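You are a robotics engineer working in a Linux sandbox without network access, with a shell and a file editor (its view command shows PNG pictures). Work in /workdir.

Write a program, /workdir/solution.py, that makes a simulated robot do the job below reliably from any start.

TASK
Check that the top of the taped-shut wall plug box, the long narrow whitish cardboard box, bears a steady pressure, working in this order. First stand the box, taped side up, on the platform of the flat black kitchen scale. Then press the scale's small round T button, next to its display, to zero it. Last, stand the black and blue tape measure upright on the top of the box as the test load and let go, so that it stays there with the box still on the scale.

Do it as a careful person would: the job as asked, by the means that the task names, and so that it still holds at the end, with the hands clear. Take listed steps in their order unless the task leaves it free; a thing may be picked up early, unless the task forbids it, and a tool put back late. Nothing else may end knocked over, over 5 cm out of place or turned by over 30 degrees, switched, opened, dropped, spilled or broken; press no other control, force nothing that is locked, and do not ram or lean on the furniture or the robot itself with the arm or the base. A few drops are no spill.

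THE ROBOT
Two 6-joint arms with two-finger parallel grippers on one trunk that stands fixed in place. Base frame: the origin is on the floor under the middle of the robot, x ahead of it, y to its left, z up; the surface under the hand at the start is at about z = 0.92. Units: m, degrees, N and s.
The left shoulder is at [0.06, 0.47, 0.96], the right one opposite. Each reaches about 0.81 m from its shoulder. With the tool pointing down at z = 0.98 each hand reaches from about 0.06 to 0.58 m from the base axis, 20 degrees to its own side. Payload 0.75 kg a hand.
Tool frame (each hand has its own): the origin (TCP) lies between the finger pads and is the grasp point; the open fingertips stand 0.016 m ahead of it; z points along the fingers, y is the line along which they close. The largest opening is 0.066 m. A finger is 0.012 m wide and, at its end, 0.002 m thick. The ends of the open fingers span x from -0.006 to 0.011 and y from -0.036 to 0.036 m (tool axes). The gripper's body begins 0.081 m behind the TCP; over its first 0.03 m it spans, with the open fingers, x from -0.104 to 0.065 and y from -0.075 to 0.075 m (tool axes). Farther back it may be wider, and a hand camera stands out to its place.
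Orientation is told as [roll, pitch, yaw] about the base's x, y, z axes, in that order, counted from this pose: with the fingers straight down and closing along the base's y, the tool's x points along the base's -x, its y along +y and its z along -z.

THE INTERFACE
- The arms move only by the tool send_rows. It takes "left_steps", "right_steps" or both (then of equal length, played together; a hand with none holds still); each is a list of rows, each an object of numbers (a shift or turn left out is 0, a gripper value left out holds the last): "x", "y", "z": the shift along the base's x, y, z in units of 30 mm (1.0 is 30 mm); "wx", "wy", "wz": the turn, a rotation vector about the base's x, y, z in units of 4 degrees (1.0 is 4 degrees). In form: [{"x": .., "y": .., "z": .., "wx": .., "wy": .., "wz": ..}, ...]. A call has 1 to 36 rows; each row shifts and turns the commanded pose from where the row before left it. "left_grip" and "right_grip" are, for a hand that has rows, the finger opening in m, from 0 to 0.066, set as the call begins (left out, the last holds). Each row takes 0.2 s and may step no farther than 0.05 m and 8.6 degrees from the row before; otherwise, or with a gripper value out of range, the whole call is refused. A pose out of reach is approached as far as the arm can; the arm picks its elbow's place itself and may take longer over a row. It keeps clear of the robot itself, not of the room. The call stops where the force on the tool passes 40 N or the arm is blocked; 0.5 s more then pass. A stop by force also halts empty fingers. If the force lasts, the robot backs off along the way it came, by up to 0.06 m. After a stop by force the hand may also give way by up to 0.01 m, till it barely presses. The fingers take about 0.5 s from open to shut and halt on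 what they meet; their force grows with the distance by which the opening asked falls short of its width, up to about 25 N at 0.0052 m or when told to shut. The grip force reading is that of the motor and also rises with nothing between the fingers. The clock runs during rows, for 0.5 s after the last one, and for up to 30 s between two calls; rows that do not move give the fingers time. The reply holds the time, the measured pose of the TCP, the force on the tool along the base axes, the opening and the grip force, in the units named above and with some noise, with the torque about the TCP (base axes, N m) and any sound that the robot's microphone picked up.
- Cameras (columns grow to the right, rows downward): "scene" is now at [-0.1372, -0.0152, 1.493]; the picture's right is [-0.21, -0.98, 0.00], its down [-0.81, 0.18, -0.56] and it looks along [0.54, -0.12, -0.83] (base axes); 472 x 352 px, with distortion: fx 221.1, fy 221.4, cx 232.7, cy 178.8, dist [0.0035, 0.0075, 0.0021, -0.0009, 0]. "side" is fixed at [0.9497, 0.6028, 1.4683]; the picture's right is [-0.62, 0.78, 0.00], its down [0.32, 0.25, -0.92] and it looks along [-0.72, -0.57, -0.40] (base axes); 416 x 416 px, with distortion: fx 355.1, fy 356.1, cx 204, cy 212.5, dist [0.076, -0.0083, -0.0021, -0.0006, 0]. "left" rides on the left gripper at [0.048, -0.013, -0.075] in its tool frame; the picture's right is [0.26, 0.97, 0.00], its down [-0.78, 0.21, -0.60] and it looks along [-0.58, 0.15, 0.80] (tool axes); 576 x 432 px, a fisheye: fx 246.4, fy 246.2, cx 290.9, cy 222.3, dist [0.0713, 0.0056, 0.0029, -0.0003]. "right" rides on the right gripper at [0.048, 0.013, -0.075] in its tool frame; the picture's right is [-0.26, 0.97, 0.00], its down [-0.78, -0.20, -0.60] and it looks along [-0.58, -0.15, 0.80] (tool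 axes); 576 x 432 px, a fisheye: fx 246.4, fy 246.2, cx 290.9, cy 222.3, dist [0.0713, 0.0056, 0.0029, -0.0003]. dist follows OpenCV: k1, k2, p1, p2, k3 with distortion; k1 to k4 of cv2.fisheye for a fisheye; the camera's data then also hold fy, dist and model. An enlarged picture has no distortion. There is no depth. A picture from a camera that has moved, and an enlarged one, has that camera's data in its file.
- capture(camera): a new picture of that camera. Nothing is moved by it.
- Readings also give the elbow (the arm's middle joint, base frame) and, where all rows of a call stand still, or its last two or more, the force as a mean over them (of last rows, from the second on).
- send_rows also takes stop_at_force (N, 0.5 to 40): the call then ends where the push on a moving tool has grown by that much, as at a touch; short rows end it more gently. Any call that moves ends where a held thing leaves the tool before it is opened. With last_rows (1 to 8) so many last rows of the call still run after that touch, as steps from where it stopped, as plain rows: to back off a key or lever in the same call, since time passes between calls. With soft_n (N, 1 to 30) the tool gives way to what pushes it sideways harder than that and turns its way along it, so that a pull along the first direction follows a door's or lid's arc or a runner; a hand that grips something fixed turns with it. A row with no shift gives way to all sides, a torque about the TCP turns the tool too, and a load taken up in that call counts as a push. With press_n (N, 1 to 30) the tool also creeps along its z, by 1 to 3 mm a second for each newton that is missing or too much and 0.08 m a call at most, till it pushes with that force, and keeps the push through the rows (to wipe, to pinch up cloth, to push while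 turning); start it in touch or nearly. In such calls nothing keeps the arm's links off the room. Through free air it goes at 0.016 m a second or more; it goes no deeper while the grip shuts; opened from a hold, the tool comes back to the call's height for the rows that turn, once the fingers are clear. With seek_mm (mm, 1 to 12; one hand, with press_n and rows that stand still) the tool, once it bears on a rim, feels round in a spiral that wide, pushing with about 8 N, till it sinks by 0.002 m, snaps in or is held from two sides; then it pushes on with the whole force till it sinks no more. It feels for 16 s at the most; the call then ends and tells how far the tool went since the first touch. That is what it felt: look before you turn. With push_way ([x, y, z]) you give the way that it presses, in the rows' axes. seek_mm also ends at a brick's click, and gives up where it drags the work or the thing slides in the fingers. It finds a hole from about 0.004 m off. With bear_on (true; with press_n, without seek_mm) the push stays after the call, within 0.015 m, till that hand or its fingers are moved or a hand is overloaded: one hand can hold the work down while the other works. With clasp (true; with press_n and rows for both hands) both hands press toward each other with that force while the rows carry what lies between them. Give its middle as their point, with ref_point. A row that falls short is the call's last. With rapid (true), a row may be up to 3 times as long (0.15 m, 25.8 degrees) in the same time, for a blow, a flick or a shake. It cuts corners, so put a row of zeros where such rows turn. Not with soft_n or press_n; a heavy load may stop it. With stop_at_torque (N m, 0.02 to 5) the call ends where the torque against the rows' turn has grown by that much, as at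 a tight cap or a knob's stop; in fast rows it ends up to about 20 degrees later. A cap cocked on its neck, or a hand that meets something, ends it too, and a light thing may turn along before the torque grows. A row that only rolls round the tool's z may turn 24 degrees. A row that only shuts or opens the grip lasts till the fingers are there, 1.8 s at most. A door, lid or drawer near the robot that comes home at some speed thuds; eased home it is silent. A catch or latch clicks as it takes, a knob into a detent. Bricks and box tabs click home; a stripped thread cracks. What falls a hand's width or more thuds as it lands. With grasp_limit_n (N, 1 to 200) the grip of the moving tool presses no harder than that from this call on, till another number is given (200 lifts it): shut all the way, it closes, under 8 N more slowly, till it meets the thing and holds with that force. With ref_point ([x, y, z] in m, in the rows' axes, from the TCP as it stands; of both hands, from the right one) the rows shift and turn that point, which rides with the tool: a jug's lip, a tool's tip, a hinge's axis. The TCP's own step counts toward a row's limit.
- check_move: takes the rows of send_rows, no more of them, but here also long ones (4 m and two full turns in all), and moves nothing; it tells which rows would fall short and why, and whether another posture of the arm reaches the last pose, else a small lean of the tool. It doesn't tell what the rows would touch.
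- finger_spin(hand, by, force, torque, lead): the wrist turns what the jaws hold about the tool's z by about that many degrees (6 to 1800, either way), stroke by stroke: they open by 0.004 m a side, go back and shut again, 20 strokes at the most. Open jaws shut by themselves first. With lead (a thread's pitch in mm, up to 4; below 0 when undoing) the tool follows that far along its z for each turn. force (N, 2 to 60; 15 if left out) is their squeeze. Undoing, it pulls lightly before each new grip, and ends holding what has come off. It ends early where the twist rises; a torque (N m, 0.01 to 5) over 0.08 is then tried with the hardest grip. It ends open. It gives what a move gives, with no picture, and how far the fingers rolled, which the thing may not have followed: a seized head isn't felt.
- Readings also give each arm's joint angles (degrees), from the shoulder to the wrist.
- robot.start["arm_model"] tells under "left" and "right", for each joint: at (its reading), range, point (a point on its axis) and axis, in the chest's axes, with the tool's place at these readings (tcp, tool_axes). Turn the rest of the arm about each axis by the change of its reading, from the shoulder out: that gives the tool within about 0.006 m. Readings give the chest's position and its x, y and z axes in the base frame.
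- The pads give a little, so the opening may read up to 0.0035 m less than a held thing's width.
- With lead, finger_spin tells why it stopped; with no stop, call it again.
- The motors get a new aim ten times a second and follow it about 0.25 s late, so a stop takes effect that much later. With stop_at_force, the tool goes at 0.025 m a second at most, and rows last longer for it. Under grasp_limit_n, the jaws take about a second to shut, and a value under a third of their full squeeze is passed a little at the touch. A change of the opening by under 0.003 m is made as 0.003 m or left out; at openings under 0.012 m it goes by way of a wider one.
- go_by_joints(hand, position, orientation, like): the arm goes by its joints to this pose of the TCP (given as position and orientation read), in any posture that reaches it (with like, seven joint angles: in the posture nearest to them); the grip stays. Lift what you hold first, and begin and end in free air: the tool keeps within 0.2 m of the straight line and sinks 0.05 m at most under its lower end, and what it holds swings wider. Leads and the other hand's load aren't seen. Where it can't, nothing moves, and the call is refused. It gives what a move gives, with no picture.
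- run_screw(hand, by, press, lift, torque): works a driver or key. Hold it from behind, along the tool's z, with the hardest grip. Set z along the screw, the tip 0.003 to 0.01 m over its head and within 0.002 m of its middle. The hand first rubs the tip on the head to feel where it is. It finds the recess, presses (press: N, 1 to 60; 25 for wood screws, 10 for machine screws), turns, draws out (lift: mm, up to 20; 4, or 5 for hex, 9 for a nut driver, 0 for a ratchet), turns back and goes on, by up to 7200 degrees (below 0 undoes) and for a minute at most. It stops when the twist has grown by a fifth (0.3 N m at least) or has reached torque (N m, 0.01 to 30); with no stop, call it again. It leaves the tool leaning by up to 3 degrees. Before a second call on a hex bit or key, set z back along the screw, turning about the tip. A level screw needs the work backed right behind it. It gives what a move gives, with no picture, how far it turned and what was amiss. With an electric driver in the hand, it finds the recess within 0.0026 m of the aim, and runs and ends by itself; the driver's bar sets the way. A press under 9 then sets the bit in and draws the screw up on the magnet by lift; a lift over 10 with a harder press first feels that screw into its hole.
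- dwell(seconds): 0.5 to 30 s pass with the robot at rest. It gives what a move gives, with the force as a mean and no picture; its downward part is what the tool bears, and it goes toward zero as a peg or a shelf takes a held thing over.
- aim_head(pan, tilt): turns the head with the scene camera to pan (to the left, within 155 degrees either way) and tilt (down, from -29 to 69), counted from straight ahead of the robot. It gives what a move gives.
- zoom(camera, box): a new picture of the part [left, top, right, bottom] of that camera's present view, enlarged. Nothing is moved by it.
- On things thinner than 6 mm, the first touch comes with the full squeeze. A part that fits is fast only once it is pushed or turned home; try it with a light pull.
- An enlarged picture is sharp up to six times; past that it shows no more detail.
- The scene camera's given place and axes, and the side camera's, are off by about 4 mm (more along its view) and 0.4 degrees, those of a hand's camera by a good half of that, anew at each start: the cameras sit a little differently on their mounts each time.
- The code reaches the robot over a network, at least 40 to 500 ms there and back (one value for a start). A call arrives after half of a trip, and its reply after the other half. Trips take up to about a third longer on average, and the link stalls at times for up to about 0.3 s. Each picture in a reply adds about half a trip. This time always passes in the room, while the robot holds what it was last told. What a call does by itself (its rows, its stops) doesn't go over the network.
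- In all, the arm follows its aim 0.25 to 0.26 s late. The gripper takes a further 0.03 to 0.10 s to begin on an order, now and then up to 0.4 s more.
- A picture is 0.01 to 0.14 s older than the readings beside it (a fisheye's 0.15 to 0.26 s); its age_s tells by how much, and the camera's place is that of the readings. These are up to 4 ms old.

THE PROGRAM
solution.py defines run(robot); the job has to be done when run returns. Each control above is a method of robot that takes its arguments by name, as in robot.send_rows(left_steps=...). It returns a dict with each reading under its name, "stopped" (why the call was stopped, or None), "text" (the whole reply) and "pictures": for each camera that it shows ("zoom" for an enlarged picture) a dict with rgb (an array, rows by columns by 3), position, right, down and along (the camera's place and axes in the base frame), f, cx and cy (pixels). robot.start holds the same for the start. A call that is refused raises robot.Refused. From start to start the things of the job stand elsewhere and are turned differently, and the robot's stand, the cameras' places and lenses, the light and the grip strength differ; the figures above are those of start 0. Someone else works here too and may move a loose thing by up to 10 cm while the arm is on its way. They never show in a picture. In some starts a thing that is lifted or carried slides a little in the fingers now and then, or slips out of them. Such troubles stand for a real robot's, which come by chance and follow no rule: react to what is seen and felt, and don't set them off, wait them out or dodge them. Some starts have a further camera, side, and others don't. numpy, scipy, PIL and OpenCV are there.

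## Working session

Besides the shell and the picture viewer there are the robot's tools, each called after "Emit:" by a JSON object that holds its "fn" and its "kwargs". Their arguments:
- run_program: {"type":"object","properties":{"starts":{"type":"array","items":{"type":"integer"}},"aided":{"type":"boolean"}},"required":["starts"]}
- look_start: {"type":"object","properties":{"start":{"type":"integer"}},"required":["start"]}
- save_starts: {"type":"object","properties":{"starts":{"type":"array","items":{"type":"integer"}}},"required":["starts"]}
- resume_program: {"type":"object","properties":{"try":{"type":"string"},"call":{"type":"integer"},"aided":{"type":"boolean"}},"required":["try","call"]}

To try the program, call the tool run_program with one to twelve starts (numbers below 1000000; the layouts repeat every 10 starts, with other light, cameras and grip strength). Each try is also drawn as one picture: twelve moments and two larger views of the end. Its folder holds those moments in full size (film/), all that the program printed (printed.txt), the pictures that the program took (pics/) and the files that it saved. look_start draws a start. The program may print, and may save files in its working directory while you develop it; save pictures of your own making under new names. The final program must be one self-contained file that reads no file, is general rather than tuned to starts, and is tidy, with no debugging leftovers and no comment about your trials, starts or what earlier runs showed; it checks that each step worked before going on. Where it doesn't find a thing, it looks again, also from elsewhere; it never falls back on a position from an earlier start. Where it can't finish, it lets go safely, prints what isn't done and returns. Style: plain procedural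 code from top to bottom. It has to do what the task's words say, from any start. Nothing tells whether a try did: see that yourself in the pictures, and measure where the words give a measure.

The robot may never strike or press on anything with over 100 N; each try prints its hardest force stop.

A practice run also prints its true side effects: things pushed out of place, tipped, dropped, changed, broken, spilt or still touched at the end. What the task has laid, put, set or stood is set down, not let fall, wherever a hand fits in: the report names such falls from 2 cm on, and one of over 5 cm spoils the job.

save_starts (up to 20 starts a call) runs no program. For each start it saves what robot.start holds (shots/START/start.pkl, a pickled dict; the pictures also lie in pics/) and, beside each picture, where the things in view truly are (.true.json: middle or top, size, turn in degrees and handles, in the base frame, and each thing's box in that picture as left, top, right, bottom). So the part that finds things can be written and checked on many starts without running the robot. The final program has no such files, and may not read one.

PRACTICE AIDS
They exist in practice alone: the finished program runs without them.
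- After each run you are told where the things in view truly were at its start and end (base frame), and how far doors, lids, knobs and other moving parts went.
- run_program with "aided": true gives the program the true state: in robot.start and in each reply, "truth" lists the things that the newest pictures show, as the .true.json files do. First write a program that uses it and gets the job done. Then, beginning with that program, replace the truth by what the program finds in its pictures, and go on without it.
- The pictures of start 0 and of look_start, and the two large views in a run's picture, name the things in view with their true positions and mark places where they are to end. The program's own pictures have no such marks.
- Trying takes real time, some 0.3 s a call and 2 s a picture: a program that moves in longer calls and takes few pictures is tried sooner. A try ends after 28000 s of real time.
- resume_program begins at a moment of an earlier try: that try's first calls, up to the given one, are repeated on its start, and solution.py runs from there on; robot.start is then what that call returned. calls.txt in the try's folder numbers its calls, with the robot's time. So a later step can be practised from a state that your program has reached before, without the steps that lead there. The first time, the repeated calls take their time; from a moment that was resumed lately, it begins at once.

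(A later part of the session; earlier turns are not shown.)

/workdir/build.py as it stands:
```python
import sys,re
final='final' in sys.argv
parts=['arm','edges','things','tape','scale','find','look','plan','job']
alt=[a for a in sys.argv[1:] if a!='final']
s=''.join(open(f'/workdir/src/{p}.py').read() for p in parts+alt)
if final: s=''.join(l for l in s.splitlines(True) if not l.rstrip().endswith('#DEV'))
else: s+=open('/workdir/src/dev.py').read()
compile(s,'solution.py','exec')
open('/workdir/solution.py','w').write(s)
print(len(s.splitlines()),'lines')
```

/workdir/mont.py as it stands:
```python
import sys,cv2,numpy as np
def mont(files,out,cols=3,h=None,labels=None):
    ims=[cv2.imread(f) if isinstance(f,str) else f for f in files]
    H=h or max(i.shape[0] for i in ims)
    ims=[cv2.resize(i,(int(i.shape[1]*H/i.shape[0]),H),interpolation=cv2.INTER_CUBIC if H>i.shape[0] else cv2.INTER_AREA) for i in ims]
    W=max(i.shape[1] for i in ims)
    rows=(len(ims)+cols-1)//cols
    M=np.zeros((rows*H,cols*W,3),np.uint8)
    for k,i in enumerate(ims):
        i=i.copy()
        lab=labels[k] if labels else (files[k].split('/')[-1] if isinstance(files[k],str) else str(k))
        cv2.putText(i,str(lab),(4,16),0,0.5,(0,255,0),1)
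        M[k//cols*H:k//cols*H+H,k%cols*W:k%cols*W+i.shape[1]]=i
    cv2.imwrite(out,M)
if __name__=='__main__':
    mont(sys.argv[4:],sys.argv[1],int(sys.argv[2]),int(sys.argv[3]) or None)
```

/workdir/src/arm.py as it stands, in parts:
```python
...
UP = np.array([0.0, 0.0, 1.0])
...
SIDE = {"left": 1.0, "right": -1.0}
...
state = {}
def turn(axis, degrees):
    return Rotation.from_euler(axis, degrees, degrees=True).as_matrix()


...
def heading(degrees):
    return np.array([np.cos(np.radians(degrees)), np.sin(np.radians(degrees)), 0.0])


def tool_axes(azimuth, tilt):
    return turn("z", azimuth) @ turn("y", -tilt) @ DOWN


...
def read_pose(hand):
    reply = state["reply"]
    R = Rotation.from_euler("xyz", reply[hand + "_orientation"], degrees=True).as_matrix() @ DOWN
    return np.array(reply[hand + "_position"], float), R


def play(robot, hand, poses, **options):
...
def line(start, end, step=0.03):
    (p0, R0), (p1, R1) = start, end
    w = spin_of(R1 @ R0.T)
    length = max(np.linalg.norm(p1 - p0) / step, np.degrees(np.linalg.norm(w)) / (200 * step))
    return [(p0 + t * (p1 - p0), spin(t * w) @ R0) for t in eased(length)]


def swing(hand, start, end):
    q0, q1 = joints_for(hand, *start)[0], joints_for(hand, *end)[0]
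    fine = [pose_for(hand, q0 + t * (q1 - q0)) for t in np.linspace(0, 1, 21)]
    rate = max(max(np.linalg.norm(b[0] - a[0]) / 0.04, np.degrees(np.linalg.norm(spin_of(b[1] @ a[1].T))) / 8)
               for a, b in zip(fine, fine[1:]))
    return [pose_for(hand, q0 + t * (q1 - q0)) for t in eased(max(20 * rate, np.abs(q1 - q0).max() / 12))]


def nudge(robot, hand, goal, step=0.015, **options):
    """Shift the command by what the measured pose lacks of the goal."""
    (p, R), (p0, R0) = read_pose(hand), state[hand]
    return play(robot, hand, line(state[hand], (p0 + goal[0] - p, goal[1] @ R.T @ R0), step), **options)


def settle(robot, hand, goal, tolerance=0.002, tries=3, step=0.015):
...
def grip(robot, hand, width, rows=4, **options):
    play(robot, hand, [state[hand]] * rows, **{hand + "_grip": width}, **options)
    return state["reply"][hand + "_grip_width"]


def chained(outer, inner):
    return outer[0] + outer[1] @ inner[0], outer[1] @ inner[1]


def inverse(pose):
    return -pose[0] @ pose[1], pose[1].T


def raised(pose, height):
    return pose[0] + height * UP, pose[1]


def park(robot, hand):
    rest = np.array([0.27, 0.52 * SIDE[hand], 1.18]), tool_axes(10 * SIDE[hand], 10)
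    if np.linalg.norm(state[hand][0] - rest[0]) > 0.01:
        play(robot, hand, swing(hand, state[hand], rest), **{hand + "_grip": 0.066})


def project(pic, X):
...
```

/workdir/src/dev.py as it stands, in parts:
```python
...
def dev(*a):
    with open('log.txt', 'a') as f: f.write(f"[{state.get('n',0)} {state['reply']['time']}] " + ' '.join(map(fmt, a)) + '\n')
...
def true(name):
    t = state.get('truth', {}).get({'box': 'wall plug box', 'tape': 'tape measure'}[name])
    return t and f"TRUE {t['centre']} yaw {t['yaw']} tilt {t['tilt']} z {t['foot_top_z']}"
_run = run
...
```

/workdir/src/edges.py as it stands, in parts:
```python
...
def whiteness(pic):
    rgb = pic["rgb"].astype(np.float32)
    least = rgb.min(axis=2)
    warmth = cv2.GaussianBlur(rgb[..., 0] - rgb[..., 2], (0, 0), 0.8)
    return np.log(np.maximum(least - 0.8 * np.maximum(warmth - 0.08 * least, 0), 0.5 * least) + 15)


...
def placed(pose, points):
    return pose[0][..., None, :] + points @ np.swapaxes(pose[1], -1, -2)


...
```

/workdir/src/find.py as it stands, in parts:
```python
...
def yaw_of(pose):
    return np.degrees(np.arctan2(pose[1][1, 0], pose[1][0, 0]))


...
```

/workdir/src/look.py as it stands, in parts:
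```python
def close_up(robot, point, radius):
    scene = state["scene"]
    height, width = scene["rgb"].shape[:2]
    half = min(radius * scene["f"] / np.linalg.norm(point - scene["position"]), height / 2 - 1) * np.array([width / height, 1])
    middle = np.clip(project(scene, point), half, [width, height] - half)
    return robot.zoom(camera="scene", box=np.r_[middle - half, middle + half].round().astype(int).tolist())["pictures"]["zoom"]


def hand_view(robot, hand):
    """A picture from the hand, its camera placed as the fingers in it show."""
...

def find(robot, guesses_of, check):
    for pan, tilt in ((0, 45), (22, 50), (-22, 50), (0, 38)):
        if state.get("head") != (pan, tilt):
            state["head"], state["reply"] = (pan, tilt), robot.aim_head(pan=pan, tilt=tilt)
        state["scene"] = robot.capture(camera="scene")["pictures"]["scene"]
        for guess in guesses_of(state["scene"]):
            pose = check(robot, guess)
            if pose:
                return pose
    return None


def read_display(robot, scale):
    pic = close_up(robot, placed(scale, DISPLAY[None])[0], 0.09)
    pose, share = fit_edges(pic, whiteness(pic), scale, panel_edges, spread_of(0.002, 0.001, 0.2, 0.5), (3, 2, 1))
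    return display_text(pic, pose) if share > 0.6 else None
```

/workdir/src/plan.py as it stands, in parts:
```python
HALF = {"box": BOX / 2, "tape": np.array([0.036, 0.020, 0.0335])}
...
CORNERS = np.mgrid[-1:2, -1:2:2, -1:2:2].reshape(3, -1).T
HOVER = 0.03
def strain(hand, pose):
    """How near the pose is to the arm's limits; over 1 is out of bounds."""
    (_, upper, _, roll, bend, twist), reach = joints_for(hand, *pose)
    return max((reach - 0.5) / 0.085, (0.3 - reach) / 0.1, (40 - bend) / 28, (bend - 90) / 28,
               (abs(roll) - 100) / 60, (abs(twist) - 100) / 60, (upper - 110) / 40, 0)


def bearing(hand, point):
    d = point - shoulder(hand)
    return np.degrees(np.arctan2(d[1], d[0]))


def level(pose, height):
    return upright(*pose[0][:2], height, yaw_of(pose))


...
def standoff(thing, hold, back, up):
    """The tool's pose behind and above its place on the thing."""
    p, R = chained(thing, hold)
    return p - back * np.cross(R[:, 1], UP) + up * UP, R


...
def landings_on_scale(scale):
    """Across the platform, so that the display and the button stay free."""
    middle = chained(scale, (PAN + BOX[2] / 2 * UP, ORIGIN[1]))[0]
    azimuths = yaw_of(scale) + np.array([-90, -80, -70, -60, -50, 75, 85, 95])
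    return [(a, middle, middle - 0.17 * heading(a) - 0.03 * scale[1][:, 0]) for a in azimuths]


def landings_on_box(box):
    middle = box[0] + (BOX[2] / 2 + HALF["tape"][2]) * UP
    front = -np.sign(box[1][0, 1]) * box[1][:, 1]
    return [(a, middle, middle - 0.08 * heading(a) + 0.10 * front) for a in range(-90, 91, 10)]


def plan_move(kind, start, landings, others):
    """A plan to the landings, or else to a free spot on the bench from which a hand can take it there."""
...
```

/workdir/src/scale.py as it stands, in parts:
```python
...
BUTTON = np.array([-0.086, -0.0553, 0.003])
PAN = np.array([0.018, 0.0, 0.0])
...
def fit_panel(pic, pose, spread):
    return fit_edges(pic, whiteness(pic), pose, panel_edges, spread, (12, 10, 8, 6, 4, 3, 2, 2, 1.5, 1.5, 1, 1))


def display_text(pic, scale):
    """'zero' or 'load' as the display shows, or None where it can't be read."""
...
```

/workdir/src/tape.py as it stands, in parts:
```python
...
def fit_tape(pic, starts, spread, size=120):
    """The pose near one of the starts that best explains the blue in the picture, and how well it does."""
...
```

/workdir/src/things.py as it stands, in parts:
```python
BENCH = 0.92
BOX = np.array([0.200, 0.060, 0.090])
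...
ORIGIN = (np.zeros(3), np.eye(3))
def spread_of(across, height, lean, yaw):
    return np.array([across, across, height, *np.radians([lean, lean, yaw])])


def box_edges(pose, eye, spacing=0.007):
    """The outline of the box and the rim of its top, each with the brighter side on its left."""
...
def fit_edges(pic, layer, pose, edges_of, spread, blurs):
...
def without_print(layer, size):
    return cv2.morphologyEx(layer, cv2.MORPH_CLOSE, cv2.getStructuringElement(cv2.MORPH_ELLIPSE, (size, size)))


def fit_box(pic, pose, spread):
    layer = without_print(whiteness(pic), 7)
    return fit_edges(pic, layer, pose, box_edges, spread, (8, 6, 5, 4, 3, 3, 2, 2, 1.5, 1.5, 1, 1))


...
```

```bash
cd /workdir
python3 - <<'E'
import re
s=open('/workdir/src/things.py').read()
s=s.replace('''def fit_box(pic, pose, spread):
    layer = without_print(whiteness(pic), 7)
    return fit_edges(pic, layer, pose, box_edges, spread, (8, 6, 5, 4, 3, 3, 2, 2, 1.5, 1.5, 1, 1))
''','''def fit_box(pic, pose, spread, in_front=None):
    """The box's pose and the share of its outline found; in_front is the hull of what may hide it."""
    def edges_of(pose, eye):
        points, ways = box_edges(pose, eye)
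        if in_front is None:
            return points, ways
        hull = cv2.convexHull(project(pic, in_front).astype(np.float32))
        free = np.argsort([cv2.pointPolygonTest(hull, uv.tolist(), True) for uv in project(pic, placed(pose, points))])
        count = sum(cv2.pointPolygonTest(hull, uv.tolist(), False) < 0 for uv in project(pic, placed(pose, points)))
        return points[free[:max(count, 20)]], ways[free[:max(count, 20)]]

    layer = without_print(whiteness(pic), 7)
    return fit_edges(pic, layer, pose, edges_of, spread, (8, 6, 5, 4, 3, 3, 2, 2, 1.5, 1.5, 1, 1))
''')
s=s.replace('''        free = np.argsort([cv2.pointPolygonTest(hull, uv.tolist(), True) for uv in project(pic, placed(pose, points))])
        count = sum(cv2.pointPolygonTest(hull, uv.tolist(), False) < 0 for uv in project(pic, placed(pose, points)))
        return points[free[:max(count, 20)]], ways[free[:max(count, 20)]]
''','''        depth = np.array([cv2.pointPolygonTest(hull, uv.tolist(), True) for uv in project(pic, placed(pose, points))])
        free = depth <= max(0, np.percentile(depth, 20))
        return points[free], ways[free]
''')
open('/workdir/src/things.py','w').write(s)
s=open('/workdir/src/look.py').read()
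s=s.replace('''def find(robot, guesses_of, check):
''','''def find(robot, guesses_of, check, expected=None):
''').replace('''        for guess in guesses_of(state["scene"]):
''','''        for guess in ([expected] if expected else []) + guesses_of(state["scene"]):
''')
s+='''

def aligned(pose, like):
    """The pose or its half turn, whichever points the way of the other."""
    return pose if pose[1][:, 0] @ like[1][:, 0] > 0 else (pose[0], pose[1] @ turn("z", 180))


def seen_from_hand(robot, hand, kind, guess, spread, in_front=None):
    """Where the thing is in the frame of this hand's readings, or None."""
    pic = hand_view(robot, hand)
    if kind == "tape":
        pose, share = fit_tape(pic, [guess, (guess[0], guess[1] @ turn("z", 180))], spread)
    elif kind == "box":
        pose, share = fit_box(pic, guess, spread, in_front)
    else:
        pose, share = fit_panel(pic, guess, spread)
    dev("hand sees", kind, pose, share, true(kind))  #DEV
    return aligned(pose, guess) if share > 0.65 else None
'''
open('/workdir/src/look.py','w').write(s)
s=open('/workdir/src/dev.py').read()
s=s.replace("'tape': 'tape measure'}[name])\n","'tape': 'tape measure', 'scale': 'kitchen scale tare button'}[name])\n    if t and name == 'scale': return f\"TRUE button {t['centre']} now {t['now']}\"\n")
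open('/workdir/src/dev.py','w').write(s)
E
cat > src/job.py <<'E'


WIDTH = {"box": (0.054, 0.063), "tape": (0.029, 0.044)}
LOOKS = {"box": ((0.04, 0.11), (0.015, 0.075), (0, 0.050)), "tape": ((0.05, 0.09), (0.03, 0.05), (0.02, 0.035))}
FINGERTIP = np.array([0.0083, 0.0, 0.0175])
WIDE, NARROW = spread_of(0.014, 0.012, 3, 3), spread_of(0.003, 0.003, 1, 1)


def holding(hand, kind):
    return WIDTH[kind][0] < state["reply"][hand + "_grip_width"] < WIDTH[kind][1]


def withdraw(robot, hand):
    """Open the fingers, draw them clear and take the arm out of the view."""
    grip(robot, hand, 0.066)
    p, R = state[hand]
    play(robot, hand, line(state[hand], (p + 0.08 * UP - 0.04 * np.cross(R[:, 1], UP), R), 0.012))
    park(robot, hand)


def take(robot, hand, kind, pose, hold):
    """Home in on the thing with the hand's camera and grip it; gives the hold as it came out, or None."""
    play(robot, hand, swing(hand, state[hand], standoff(pose, hold, 0.04, 0.15)))
    looks = LOOKS[kind]
    for count, (back, up) in enumerate(looks + looks[-1:] * 5):
        nudge(robot, hand, standoff(pose, hold, back, up))
        pose = seen_from_hand(robot, hand, kind, pose, NARROW if count else WIDE)
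        if pose is None:
            return None
        aside = (standoff(pose, hold, back, up)[0] - read_pose(hand)[0]) @ pose[1][:, 1]
        dev("off", (standoff(pose, hold, back, up)[0] - read_pose(hand)[0]) @ pose[1] * 1e3)  #DEV
        if count >= len(looks) - 1 and abs(aside) < (0.0012 if kind == "box" else 0.003):
            break
    for share in (0.75, 0.5, 0.25, 0, 0):
        goal = standoff(pose, hold, share * back, share * up)
        nudge(robot, hand, goal)
        dev("in", (goal[0] - read_pose(hand)[0]) @ pose[1] * 1e3, state["reply"][hand + "_ft_force"], true(kind))  #DEV
        if read_pose(hand)[0][2] - goal[0][2] > 0.009:
            return None
    hold = chained(inverse(pose), read_pose(hand))
    grip(robot, hand, 0.0, 7, grasp_limit_n=200)
    dev("grip", state["reply"][hand + "_grip_width"], state["reply"][hand + "_grasp_force"], hold, true(kind))  #DEV
    hand_view(robot, hand)  #DEV
    return (hold[0] * [1, 0, 1], hold[1]) if holding(hand, kind) else None


def carry(robot, hand, kind, goal, step=0.02):
    """Bring the tool to the goal; false if the thing has left the fingers."""
    for _ in range(3):
        if settle(robot, hand, goal, 0.004, 2, step) or not holding(hand, kind):
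            break
    dev("carried", read_pose(hand), state["reply"][hand + "_grip_width"], true(kind))  #DEV
    return holding(hand, kind)


def set_down(robot, hand, scale):
    """Lower in small steps till the scale shows a load or the hand sinks no more."""
    watch = scale is not None and read_display(robot, scale) == "zero"
    heights = [read_pose(hand)[0][2]]
    for _ in range(16):
        if not play(robot, hand, line(state[hand], raised(state[hand], -0.004))):
            return
        heights.append(read_pose(hand)[0][2])
        dev("down", heights[-1], true("box"), true("tape"))  #DEV
        if watch and read_display(robot, scale) == "load":
            play(robot, hand, line(state[hand], raised(state[hand], -0.008), 0.004))
            return
        if len(heights) > 4 and heights[-5] - heights[-1] < 0.006:
            return


def move(robot, kind, start, plan, scale, box):
    """Take the box or the tape measure along the planned route and stand it down."""
    hand, hold, route, goal = plan
    dev("plan", kind, hand, hold, goal)  #DEV
    hold = take(robot, hand, kind, start, hold)
    if hold:
        error = chained(read_pose(hand), inverse(hold))[0] - start[0]
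        on_bench = goal[0][2] < BENCH + HALF[kind][2] + 0.005
        tool = chained((goal[0] + error, goal[1]), hold)
        entry = route[1][0] - goal[0]
        if carry(robot, hand, kind, raised(read_pose(hand), route[0][0][2] - start[0][2]), 0.01):
            for count, offset in enumerate((entry, HOVER * UP, 0.015 * UP)):
                if not carry(robot, hand, kind, (tool[0] + offset, tool[1])):
                    break
                if kind == "box" and count < 2:
                    guess = chained(read_pose(hand), inverse(hold))
                    guess = guess[0] - error, guess[1]
                    pose, share = fit_box(close_up(robot, guess[0], 0.17), guess, spread_of(0.015, 0.015, 4, 4))
                    dev("held", pose, share, "guess", guess, true(kind))  #DEV
                    if share > 0.65:
                        tool = chained(chained(goal, inverse(pose)), read_pose(hand))
                if kind == "tape" and not on_bench and count < 2:
                    held = chained(read_pose(hand), inverse(hold))
                    guess = box if count else (box[0] + error, box[1])
                    seen = seen_from_hand(robot, hand, "box", guess, NARROW if count else WIDE, placed(held, 1.15 * CORNERS * HALF[kind]))
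                    if seen:
                        tool = chained(chained(seen, chained(inverse(box), goal)), hold)
                        goal, box = chained(seen, chained(inverse(box), goal)), seen
            else:
                set_down(robot, hand, None if on_bench else scale)
    withdraw(robot, hand)
    dev("left", true(kind))  #DEV


def press_button(robot, scale):
    """Press the T button with the shut fingertips till the display shows zero."""
    hand = "right"
    azimuth = np.clip(bearing(hand, placed(scale, BUTTON[None])[0]) - yaw_of(scale), 20, 50)
    holds = [(BUTTON - 0.002 * heading(azimuth) - R @ FINGERTIP, R) for R in (tool_axes(azimuth, t) for t in range(15, 46, 5))]
    hold = min(holds, key=lambda hold: max(strain(hand, standoff(scale, hold, 0, 0.02)), 0.7))
    dev("button hold", hold)  #DEV
    play(robot, hand, swing(hand, state[hand], standoff(scale, hold, 0.05, 0.14)))
    for count, (back, up) in enumerate(((0.04, 0.09), (0.02, 0.05), (0, 0.02), (0, 0.012), (0, 0.006))):
        nudge(robot, hand, standoff(scale, hold, back, up))
        scale = seen_from_hand(robot, hand, "scale", scale, NARROW if count else WIDE)
        if scale is None:
            break
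        dev("off", (standoff(scale, hold, back, up)[0] - read_pose(hand)[0]) * 1e3)  #DEV
        if count == 1:
            grip(robot, hand, 0.0)
    else:
        nudge(robot, hand, standoff(scale, hold, 0, 0.002))
        for _ in range(10):
            if not play(robot, hand, line(state[hand], raised(state[hand], -0.004))):
                break
            pic = hand_view(robot, hand)
            panel, share = fit_panel(pic, scale, NARROW)
            dev("press", (read_pose(hand)[0] - chained(panel, hold)[0]) * 1e3, share, display_text(pic, panel), true("scale"), state["reply"][hand + "_ft_force"])  #DEV
            if share > 0.6 and display_text(pic, panel) == "zero":
                break
        play(robot, hand, line(state[hand], raised(state[hand], 0.06), 0.015))
    withdraw(robot, hand)


def stands_on(thing, support, reach):
    return np.abs((thing[0] - support[0]) @ support[1])[:2].max() < reach


def work(robot):
    """Look afresh each round and do the first step that is still open; gives what isn't done."""
    scale = box = tape = None
    zeroed, open_step = False, "the scale wasn't found"
    for _ in range(12):
        scale = find(robot, scale_guesses, check_scale, scale)
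        if scale is None:
            return "the scale wasn't found"
        scale = level(scale, scale[0][2])
        box = find(robot, box_guesses, check_box, box)
        tape = find(robot, tape_guesses, check_tape, tape)
        shown = read_display(robot, scale)
        dev("ROUND", shown, true("box"), true("tape"))  #DEV
        if box is None or tape is None:
            return "the box or the tape measure wasn't found"
        pan = chained(scale, (PAN, ORIGIN[1]))
        box, tape = level(box, box[0][2]), level(tape, tape[0][2])
        if not stands_on(box, pan, 0.03):
            zeroed, open_step = False, "the box isn't on the scale"
            plan = plan_move("box", box, landings_on_scale(scale), [("tape", tape)])
            if plan is None:
                break
            move(robot, "box", box, plan, scale, None)
            box = plan[3]
        elif not zeroed and shown != "zero":
            open_step = "the scale isn't zeroed"
            press_button(robot, scale)
        elif not stands_on(tape, box, 0.03):
            zeroed, open_step = True, "the tape measure isn't on the box"
            plan = plan_move("tape", tape, landings_on_box(box), [("box", box)])
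            if plan is None:
                break
            move(robot, "tape", tape, plan, scale, box)
            tape = plan[3]
        else:
            return None
    return open_step


def run(robot):
    state.clear()
    state["reply"] = robot.start
    for hand in SIDE:
        state[hand] = read_pose(hand)
        park(robot, hand)
    problem = work(robot)
    print("Not done: " + problem if problem else "Done: the tape measure stands on the box on the zeroed scale.")
E
python3 build.py
```

```text
917 lines
```

Emit:
{"fn": "run_program", "kwargs": {"starts": [1], "aided": true}}

```text
start 1: the program ran to its end; ended at 75 s after 60 calls; force stops 0; side effects: plug box broken; picture: runs/007_start1/film.png
truly, at the start (base frame, m): wall plug box middle [0.379, 0.318, 0.965], turned -15.0 degrees; kitchen scale pan top [0.548, 0.0, 0.938], turned -90.0 degrees; kitchen scale tare button middle [0.444, -0.055, 0.939], slid to -0.0 (shut 0.0, open 0.002); tape measure middle [0.419, -0.259, 0.953], turned 104.0 degrees; right batten screw middle [0.584, 0.27, 0.975], slid to 0.0 (shut 0.0, open 0.022); kitchen scale middle [0.53, 0.0, 0.929], turned -90.0 degrees; screw batten middle [0.58, 0.38, 0.942], turned -88.0 degrees
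truly, at the end (base frame, m): wall plug box middle [0.38, 0.319, 0.965], turned -15.0 degrees; kitchen scale pan top [0.548, 0.0, 0.938], turned -90.0 degrees; kitchen scale tare button middle [0.444, -0.055, 0.939], slid to -0.0 (shut 0.0, open 0.002); tape measure middle [0.419, -0.259, 0.953], turned 104.0 degrees; sanding block middle [0.55, -0.57, 0.936], turned -5.0 degrees; screw batten middle [0.58, 0.38, 0.942], turned -88.0 degrees; microwave power dial middle [0.577, -0.84, 1.114], turned to 180.0 degrees (shut 0.0, open 180.0)
truly, parts that move: kitchen scale tare button slides from 0 (shut) to 2 (open) mm: -0 at the start, -0 to -0 on the way, -0 at the end; right batten screw slides from 0 (shut) to 22 (open) mm: 0 at the start, 0 to 0 on the way, 0 at the end; microwave power dial turns from 0 (shut) to 180 (open) degrees: 180 at the start, 180 to 180 on the way, 180 at the end; left batten screw slides from 0 (shut) to 22 (open) mm: 0 at the start, 0 to 0 on the way, 0 at the end; middle batten screw slides from 0 (shut) to 22 (open) mm: 22 at the start, 22 to 22 on the way, 22 at the end
Not done: the box or the tape measure wasn't found
```

```bash
cd /workdir && cat runs/007_start1/log.txt; cat runs/007_start1/printed.txt; ls runs/007_start1/pics | grep png | tr '\n' ' '
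```

```text
[5 10.4] scale <[0.5285, -0.0071, 0.9414] [-0.6, 0.4, -0.2]> 0.9829
[7 10.4] box <[0.3782, 0.3143, 0.9656] [-0.5, 0.5, 164.3]> 1
[9 10.4] tape <[0.4107, -0.2631, 0.9663] [0.5, 0.1, 104.8]> 0.9667
[10 10.4] ROUND zero TRUE [0.379, 0.318, 0.965] yaw -15.0 tilt 0 z [0.92, 1.01] TRUE [0.419, -0.259, 0.953] yaw 104.0 tilt 1 z [0.92, 0.987]
[10 10.4] plan box left <[0.04, -0.0, 0.023] [180.0, 45.0, -0.0]> <[0.5465, -0.0072, 0.9864] [0.0, 0.0, 129.8]>
[14 21.1] fingers left [-0.9, -0.7, 3.7] 0.881
[14 21.1] hand sees box <[0.378, 0.3139, 0.9684] [-0.1, 0.8, 162.7]> 0.987 TRUE [0.379, 0.318, 0.965] yaw -15.0 tilt 0 z [0.92, 1.01]
[14 21.1] off [-0.7, -2.0, 2.0]
[17 25.3] fingers left [-0.9, -0.7, 3.7] 0.873
[17 25.3] hand sees box <[0.3783, 0.3145, 0.9677] [-0.6, 1.2, 162.6]> 0.8667 TRUE [0.379, 0.318, 0.965] yaw -15.0 tilt 0 z [0.92, 1.01]
[17 25.3] off [-3.3, -0.3, -6.2]
[20 29.8] fingers left [-1.0, -0.7, 3.7] 0.9206
[20 29.8] hand sees box <[0.3775, 0.3149, 0.9675] [-0.5, 1.1, 162.8]> 0.8684 TRUE [0.379, 0.318, 0.965] yaw -15.0 tilt 0 z [0.92, 1.01]
[20 29.8] off [0.8, -0.1, 0.8]
[21 32.5] in [0.7, 1.5, -0.8] [1.6, 1.1, 8.0] TRUE [0.379, 0.318, 0.965] yaw -15.0 tilt 0 z [0.92, 1.01]
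[22 33.6] in [0.4, 0.2, 0.3] [-1.4, 1.5, 7.7] TRUE [0.379, 0.318, 0.965] yaw -15.0 tilt 0 z [0.92, 1.01]
[23 34.6] in [-0.1, 0.1, -0.2] [0.1, 0.9, 8.8] TRUE [0.379, 0.318, 0.965] yaw -15.0 tilt 0 z [0.92, 1.01]
[24 35.7] in [0.2, -1.3, 0.7] [-1.0, -1.0, 8.0] TRUE [0.379, 0.318, 0.965] yaw -15.0 tilt 0 z [0.92, 1.01]
[25 36.5] in [-0.5, 0.5, 1.2] [0.2, 3.8, 2.5] TRUE [0.379, 0.318, 0.965] yaw -15.0 tilt 0 z [0.92, 1.01]
[26 38.8] grip 0.049 26.3 <[0.0405, -0.0005, 0.0218] [179.9, 44.9, 0.1]> TRUE [0.38, 0.319, 0.965] yaw -15.0 tilt 0 z [0.92, 1.01]
[31 48.5] left TRUE [0.38, 0.319, 0.965] yaw -15.0 tilt 0 z [0.92, 1.01]
[33 48.5] scale <[0.5288, -0.0073, 0.941] [-0.5, 0.3, -0.2]> 1
[35 48.5] box <[0.5475, -0.0404, 0.9874] [0.0, -0.0, 126.8]> 0.05
[36 48.5] box <[0.3797, 0.3154, 0.9652] [-0.2, 0.3, 167.8]> 0.55
[37 48.5] box <[0.4795, 0.281, 0.9667] [0.0, 0.5, 163.6]> 0.1917
[38 48.5] box <[0.2722, 0.331, 0.9682] [-0.1, -0.0, -0.3]> 0.1667
[41 56.5] box <[0.5428, -0.0416, 0.9899] [-0.0, 0.0, 121.8]> 0.075
[42 56.5] box <[0.3825, 0.3135, 0.9671] [-0.2, 0.4, 167.8]> 0.55
[43 56.5] box <[0.4868, 0.2796, 0.966] [-0.0, 0.2, 163.0]> 0.175
[44 56.5] box <[0.2687, 0.3361, 0.9646] [-0.0, 0.1, -8.8]> 0.175
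[47 62.9] box <[0.5459, -0.0434, 0.9849] [-0.0, 0.0, 126.1]> 0.04167
[48 62.9] box <[0.3894, 0.3266, 0.9578] [0.4, -0.6, 165.0]> 0.6636
[49 62.9] box <[0.4755, 0.2833, 0.9679] [-0.2, 0.4, 163.9]> 0.2
[50 62.9] box <[0.2704, 0.3282, 0.9663] [-0.0, 0.0, 3.6]> 0.12
[53 68.6] box <[0.5524, -0.0417, 0.9875] [-0.0, -0.1, 120.2]> 0.06667
[54 68.6] box <[0.3787, 0.3151, 0.9647] [-0.3, 0.3, 167.8]> 0.5333
[55 68.6] box <[0.2699, 0.3271, 0.9688] [-0.0, -0.0, 1.4]> 0.1833
[56 68.6] box <[0.4881, 0.2782, 0.9662] [0.0, 0.1, 164.3]> 0.1667
[59 74.2] tape <[0.4117, -0.2638, 0.9656] [0.4, 0.1, 105.1]> 0.9669
[60 74.2] ROUND zero TRUE [0.38, 0.319, 0.965] yaw -15.0 tilt 0 z [0.92, 1.01] TRUE [0.419, -0.259, 0.953] yaw 104.0 tilt 1 z [0.92, 0.987]
Not done: the box or the tape measure wasn't found
000_left.png 000_right.png 000_scene.png 000_side.png 005_scene.png 006_zoom.png 007_scene.png 008_zoom.png 009_scene.png 010_zoom.png 011_zoom.png 016_left.png 020_left.png 023_left.png 033_left.png 038_scene.png 039_zoom.png 040_scene.png 041_zoom.png 042_zoom.png 043_zoom.png 044_zoom.png 047_scene.png 048_zoom.png 049_zoom.png 050_zoom.png 051_zoom.png 054_scene.png 055_zoom.png 056_zoom.png 057_zoom.png 058_zoom.png 061_scene.png 062_zoom.png 063_zoom.png 064_zoom.png 065_zoom.png 068_scene.png 069_zoom.png 070_zoom.png 
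```

View /workdir/runs/007_start1/film.png

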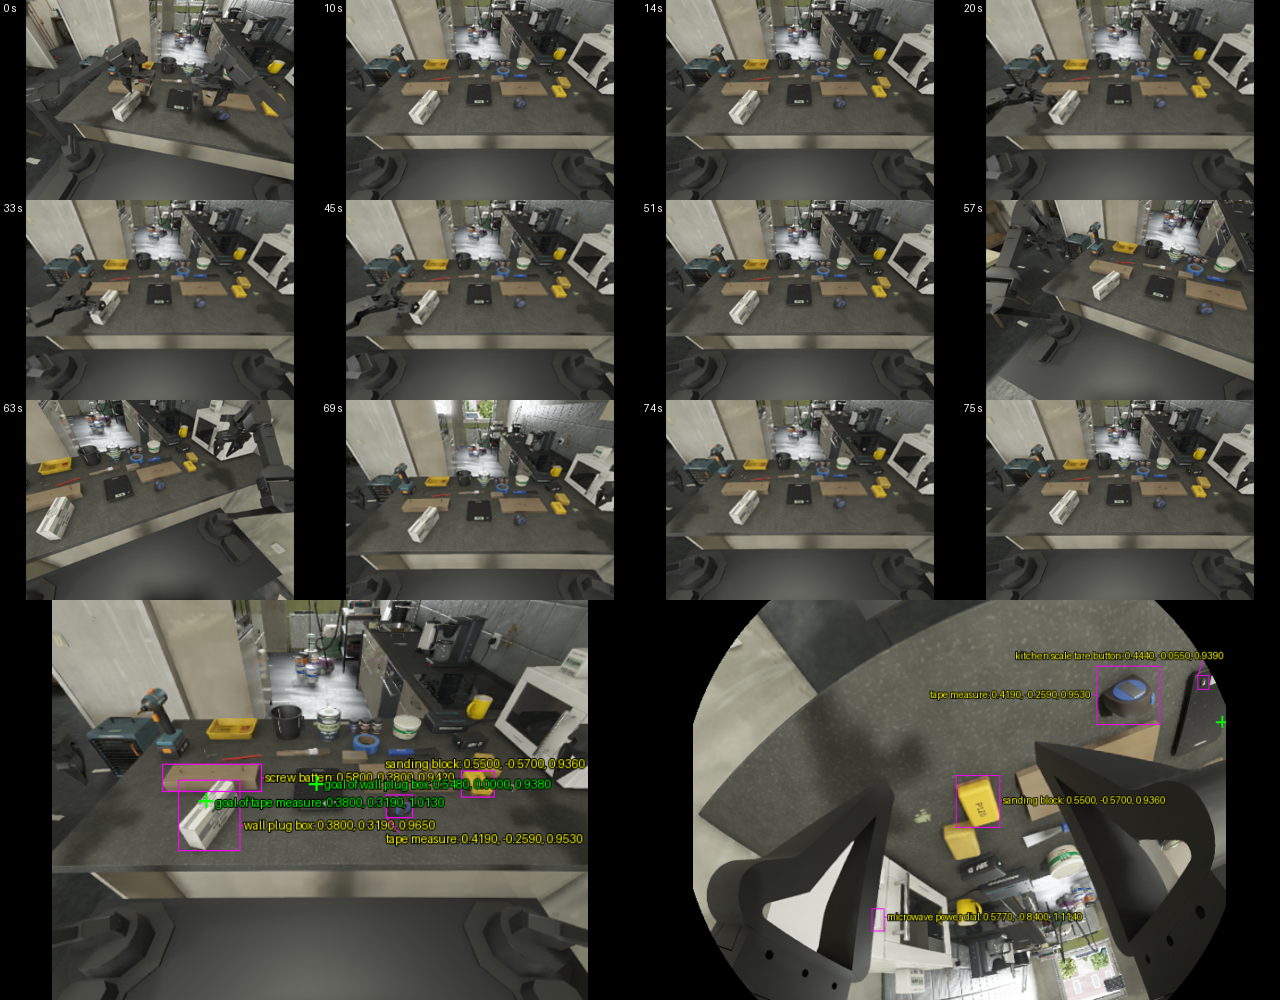

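```bash
cd /workdir
sed -i 's/grasp_limit_n=200)/grasp_limit_n=SQUEEZE[kind])/; s/^FINGERTIP = /SQUEEZE = {"box": 8, "tape": 200}\nFINGERTIP = /' src/job.py
cat > src/exp.py <<'E'


def run(robot):
    state["reply"] = robot.start
    for hand in SIDE:
        state[hand] = read_pose(hand)
        park(robot, hand)
    scale = find(robot, scale_guesses, check_scale)
    box = find(robot, box_guesses, check_box)
    box = level(box, box[0][2])
    hand, hold, route, goal = plan_move("box", box, landings_on_scale(scale), [])
    hold = take(robot, hand, "box", box, hold)
    if not hold:
        return
    base = read_pose(hand)
    r = lambda: (state["reply"][hand + "_grip_width"], state["reply"][hand + "_grasp_force"], true("box"))
    for force in (8, 10, 12, 14, 16, 18):
        grip(robot, hand, 0.0, 7, grasp_limit_n=force)
        dev("F", force, *r())
        settle(robot, hand, raised(base, 0.03), 0.004, 2, 0.01)
        dev("   up", *r())
        state["reply"] = robot.dwell(seconds=8)
        dev("   8s", *r())
        settle(robot, hand, base, 0.002, 3, 0.01)
        grip(robot, hand, 0.066)
    for force in (19, 20, 21, 22, 23, 24, 25, 26, 200):
        grip(robot, hand, 0.0, 7, grasp_limit_n=force)
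        dev("F", force, *r())
        if r()[0] < 0.054:
            break
    withdraw(robot, hand)
E
python3 build.py exp; python3 mont.py v/a.png 3 400 runs/007_start1/pics/008_zoom.png runs/007_start1/pics/042_zoom.png runs/007_start1/pics/033_left.png
```

```text
949 lines
```

Emit:
{"fn": "run_program", "kwargs": {"starts": [1,22,24,27], "aided": true}}

```text
start 1: the program ran to its end; ended at 185 s after 84 calls; force stops 0; side effects: plug box broken; picture: runs/008_start1/film.png
truly, at the start (base frame, m): wall plug box middle [0.379, 0.318, 0.965], turned -15.0 degrees; kitchen scale pan top [0.548, 0.0, 0.938], turned -90.0 degrees; kitchen scale tare button middle [0.444, -0.055, 0.939], slid to -0.0 (shut 0.0, open 0.002); tape measure middle [0.419, -0.259, 0.953], turned 104.0 degrees; right batten screw middle [0.584, 0.27, 0.975], slid to 0.0 (shut 0.0, open 0.022); kitchen scale middle [0.53, 0.0, 0.929], turned -90.0 degrees; screw batten middle [0.58, 0.38, 0.942], turned -88.0 degrees
truly, at the end (base frame, m): wall plug box middle [0.381, 0.316, 0.965], turned -16.0 degrees; kitchen scale pan top [0.548, 0.0, 0.938], turned -90.0 degrees; kitchen scale tare button middle [0.444, -0.055, 0.939], slid to -0.0 (shut 0.0, open 0.002); tape measure middle [0.419, -0.259, 0.953], turned 104.0 degrees; left batten screw middle [0.576, 0.49, 0.975], slid to 0.0 (shut 0.0, open 0.022); sanding block middle [0.55, -0.57, 0.936], turned -5.0 degrees; middle batten screw middle [0.58, 0.38, 0.953], slid to 0.022 (shut 0.0, open 0.022); screw batten middle [0.58, 0.38, 0.942], turned -88.0 degrees; microwave power dial middle [0.577, -0.84, 1.114], turned to 180.0 degrees (shut 0.0, open 180.0)
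truly, parts that move: kitchen scale tare button slides from 0 (shut) to 2 (open) mm: -0 at the start, -0 to -0 on the way, -0 at the end; right batten screw slides from 0 (shut) to 22 (open) mm: 0 at the start, 0 to 0 on the way, 0 at the end; microwave power dial turns from 0 (shut) to 180 (open) degrees: 180 at the start, 180 to 180 on the way, 180 at the end; left batten screw slides from 0 (shut) to 22 (open) mm: 0 at the start, 0 to 0 on the way, 0 at the end; middle batten screw slides from 0 (shut) to 22 (open) mm: 22 at the start, 22 to 22 on the way, 22 at the end

start 22: the program ran to its end; ended at 196 s after 81 calls; force stops 0; side effects: none; picture: runs/008_start22/film.png
truly, at the start (base frame, m): wall plug box middle [0.324, 0.254, 0.965], turned 26.0 degrees; kitchen scale pan top [0.548, 0.0, 0.938], turned -90.0 degrees; kitchen scale tare button middle [0.444, -0.055, 0.939], slid to -0.0 (shut 0.0, open 0.002); tape measure middle [0.352, -0.126, 0.953], turned 39.0 degrees; sanding block middle [0.55, -0.57, 0.936], turned -5.0 degrees; kitchen scale middle [0.53, 0.0, 0.929], turned -90.0 degrees; dented board middle [0.59, -0.32, 0.929], turned -89.0 degrees
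truly, at the end (base frame, m): wall plug box middle [0.322, 0.254, 0.965], turned 26.0 degrees; kitchen scale pan top [0.548, 0.0, 0.938], turned -90.0 degrees; kitchen scale tare button middle [0.444, -0.055, 0.939], slid to -0.0 (shut 0.0, open 0.002); tape measure middle [0.352, -0.126, 0.953], turned 39.0 degrees; sanding block middle [0.55, -0.57, 0.936], turned -5.0 degrees; screw batten middle [0.58, 0.38, 0.942], turned -88.0 degrees; microwave power dial middle [0.577, -0.84, 1.114], turned to 180.0 degrees (shut 0.0, open 180.0)
truly, parts that move: kitchen scale tare button slides from 0 (shut) to 2 (open) mm: -0 at the start, -0 to -0 on the way, -0 at the end; microwave power dial turns from 0 (shut) to 180 (open) degrees: 180 at the start, 180 to 180 on the way, 180 at the end; right batten screw slides from 0 (shut) to 22 (open) mm: 0 at the start, 0 to 0 on the way, 0 at the end

start 24: the program ran to its end; ended at 174 s after 83 calls; force stops 0; side effects: none; picture: runs/008_start24/film.png
truly, at the start (base frame, m): wall plug box middle [0.301, 0.195, 0.965], turned -56.0 degrees; kitchen scale pan top [0.548, 0.0, 0.938], turned -90.0 degrees; kitchen scale tare button middle [0.444, -0.055, 0.939], slid to -0.0 (shut 0.0, open 0.002); tape measure middle [0.307, -0.214, 0.953], turned 178.0 degrees; kitchen scale middle [0.53, 0.0, 0.929], turned -90.0 degrees; right batten screw middle [0.584, 0.27, 0.975], slid to 0.0 (shut 0.0, open 0.022); screw batten middle [0.58, 0.38, 0.942], turned -88.0 degrees
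truly, at the end (base frame, m): wall plug box middle [0.3, 0.194, 0.965], turned -56.0 degrees; kitchen scale pan top [0.548, 0.0, 0.938], turned -90.0 degrees; kitchen scale tare button middle [0.444, -0.055, 0.939], slid to -0.0 (shut 0.0, open 0.002); tape measure middle [0.307, -0.214, 0.953], turned 178.0 degrees; sanding block middle [0.55, -0.57, 0.936], turned -5.0 degrees; screw batten middle [0.58, 0.38, 0.942], turned -88.0 degrees; microwave power dial middle [0.577, -0.84, 1.114], turned to 180.0 degrees (shut 0.0, open 180.0)
truly, parts that move: kitchen scale tare button slides from 0 (shut) to 2 (open) mm: -0 at the start, -0 to -0 on the way, -0 at the end; right batten screw slides from 0 (shut) to 22 (open) mm: 0 at the start, 0 to 0 on the way, 0 at the end; microwave power dial turns from 0 (shut) to 180 (open) degrees: 180 at the start, 180 to 180 on the way, 180 at the end

start 27: the program ran to its end; ended at 182 s after 85 calls; force stops 0; side effects: none; picture: runs/008_start27/film.png
truly, at the start (base frame, m): wall plug box middle [0.333, 0.248, 0.965], turned 109.0 degrees; kitchen scale pan top [0.548, 0.0, 0.938], turned -90.0 degrees; kitchen scale tare button middle [0.444, -0.055, 0.939], slid to -0.0 (shut 0.0, open 0.002); tape measure middle [0.434, -0.291, 0.953], turned -55.0 degrees; right batten screw middle [0.584, 0.27, 0.975], slid to 0.0 (shut 0.0, open 0.022); sanding block middle [0.55, -0.57, 0.936], turned -5.0 degrees; kitchen scale middle [0.53, 0.0, 0.929], turned -90.0 degrees; dented board middle [0.59, -0.32, 0.929], turned -89.0 degrees; screw batten middle [0.58, 0.38, 0.942], turned -88.0 degrees
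truly, at the end (base frame, m): wall plug box middle [0.33, 0.248, 0.965], turned 108.0 degrees; kitchen scale pan top [0.548, 0.0, 0.938], turned -90.0 degrees; kitchen scale tare button middle [0.444, -0.055, 0.939], slid to -0.0 (shut 0.0, open 0.002); tape measure middle [0.434, -0.291, 0.953], turned -55.0 degrees; sanding block middle [0.55, -0.57, 0.936], turned -5.0 degrees; screw batten middle [0.58, 0.38, 0.942], turned -88.0 degrees; dented board middle [0.59, -0.32, 0.929], turned -89.0 degrees
truly, parts that move: kitchen scale tare button slides from 0 (shut) to 2 (open) mm: -0 at the start, -0 to -0 on the way, -0 at the end; right batten screw slides from 0 (shut) to 22 (open) mm: 0 at the start, 0 to 0 on the way, 0 at the end; microwave power dial turns from 0 (shut) to 180 (open) degrees: 180 at the start, 180 to 180 on the way, 180 at the end; middle batten screw slides from 0 (shut) to 22 (open) mm: 22 at the start, 22 to 22 on the way, 22 at the end
```

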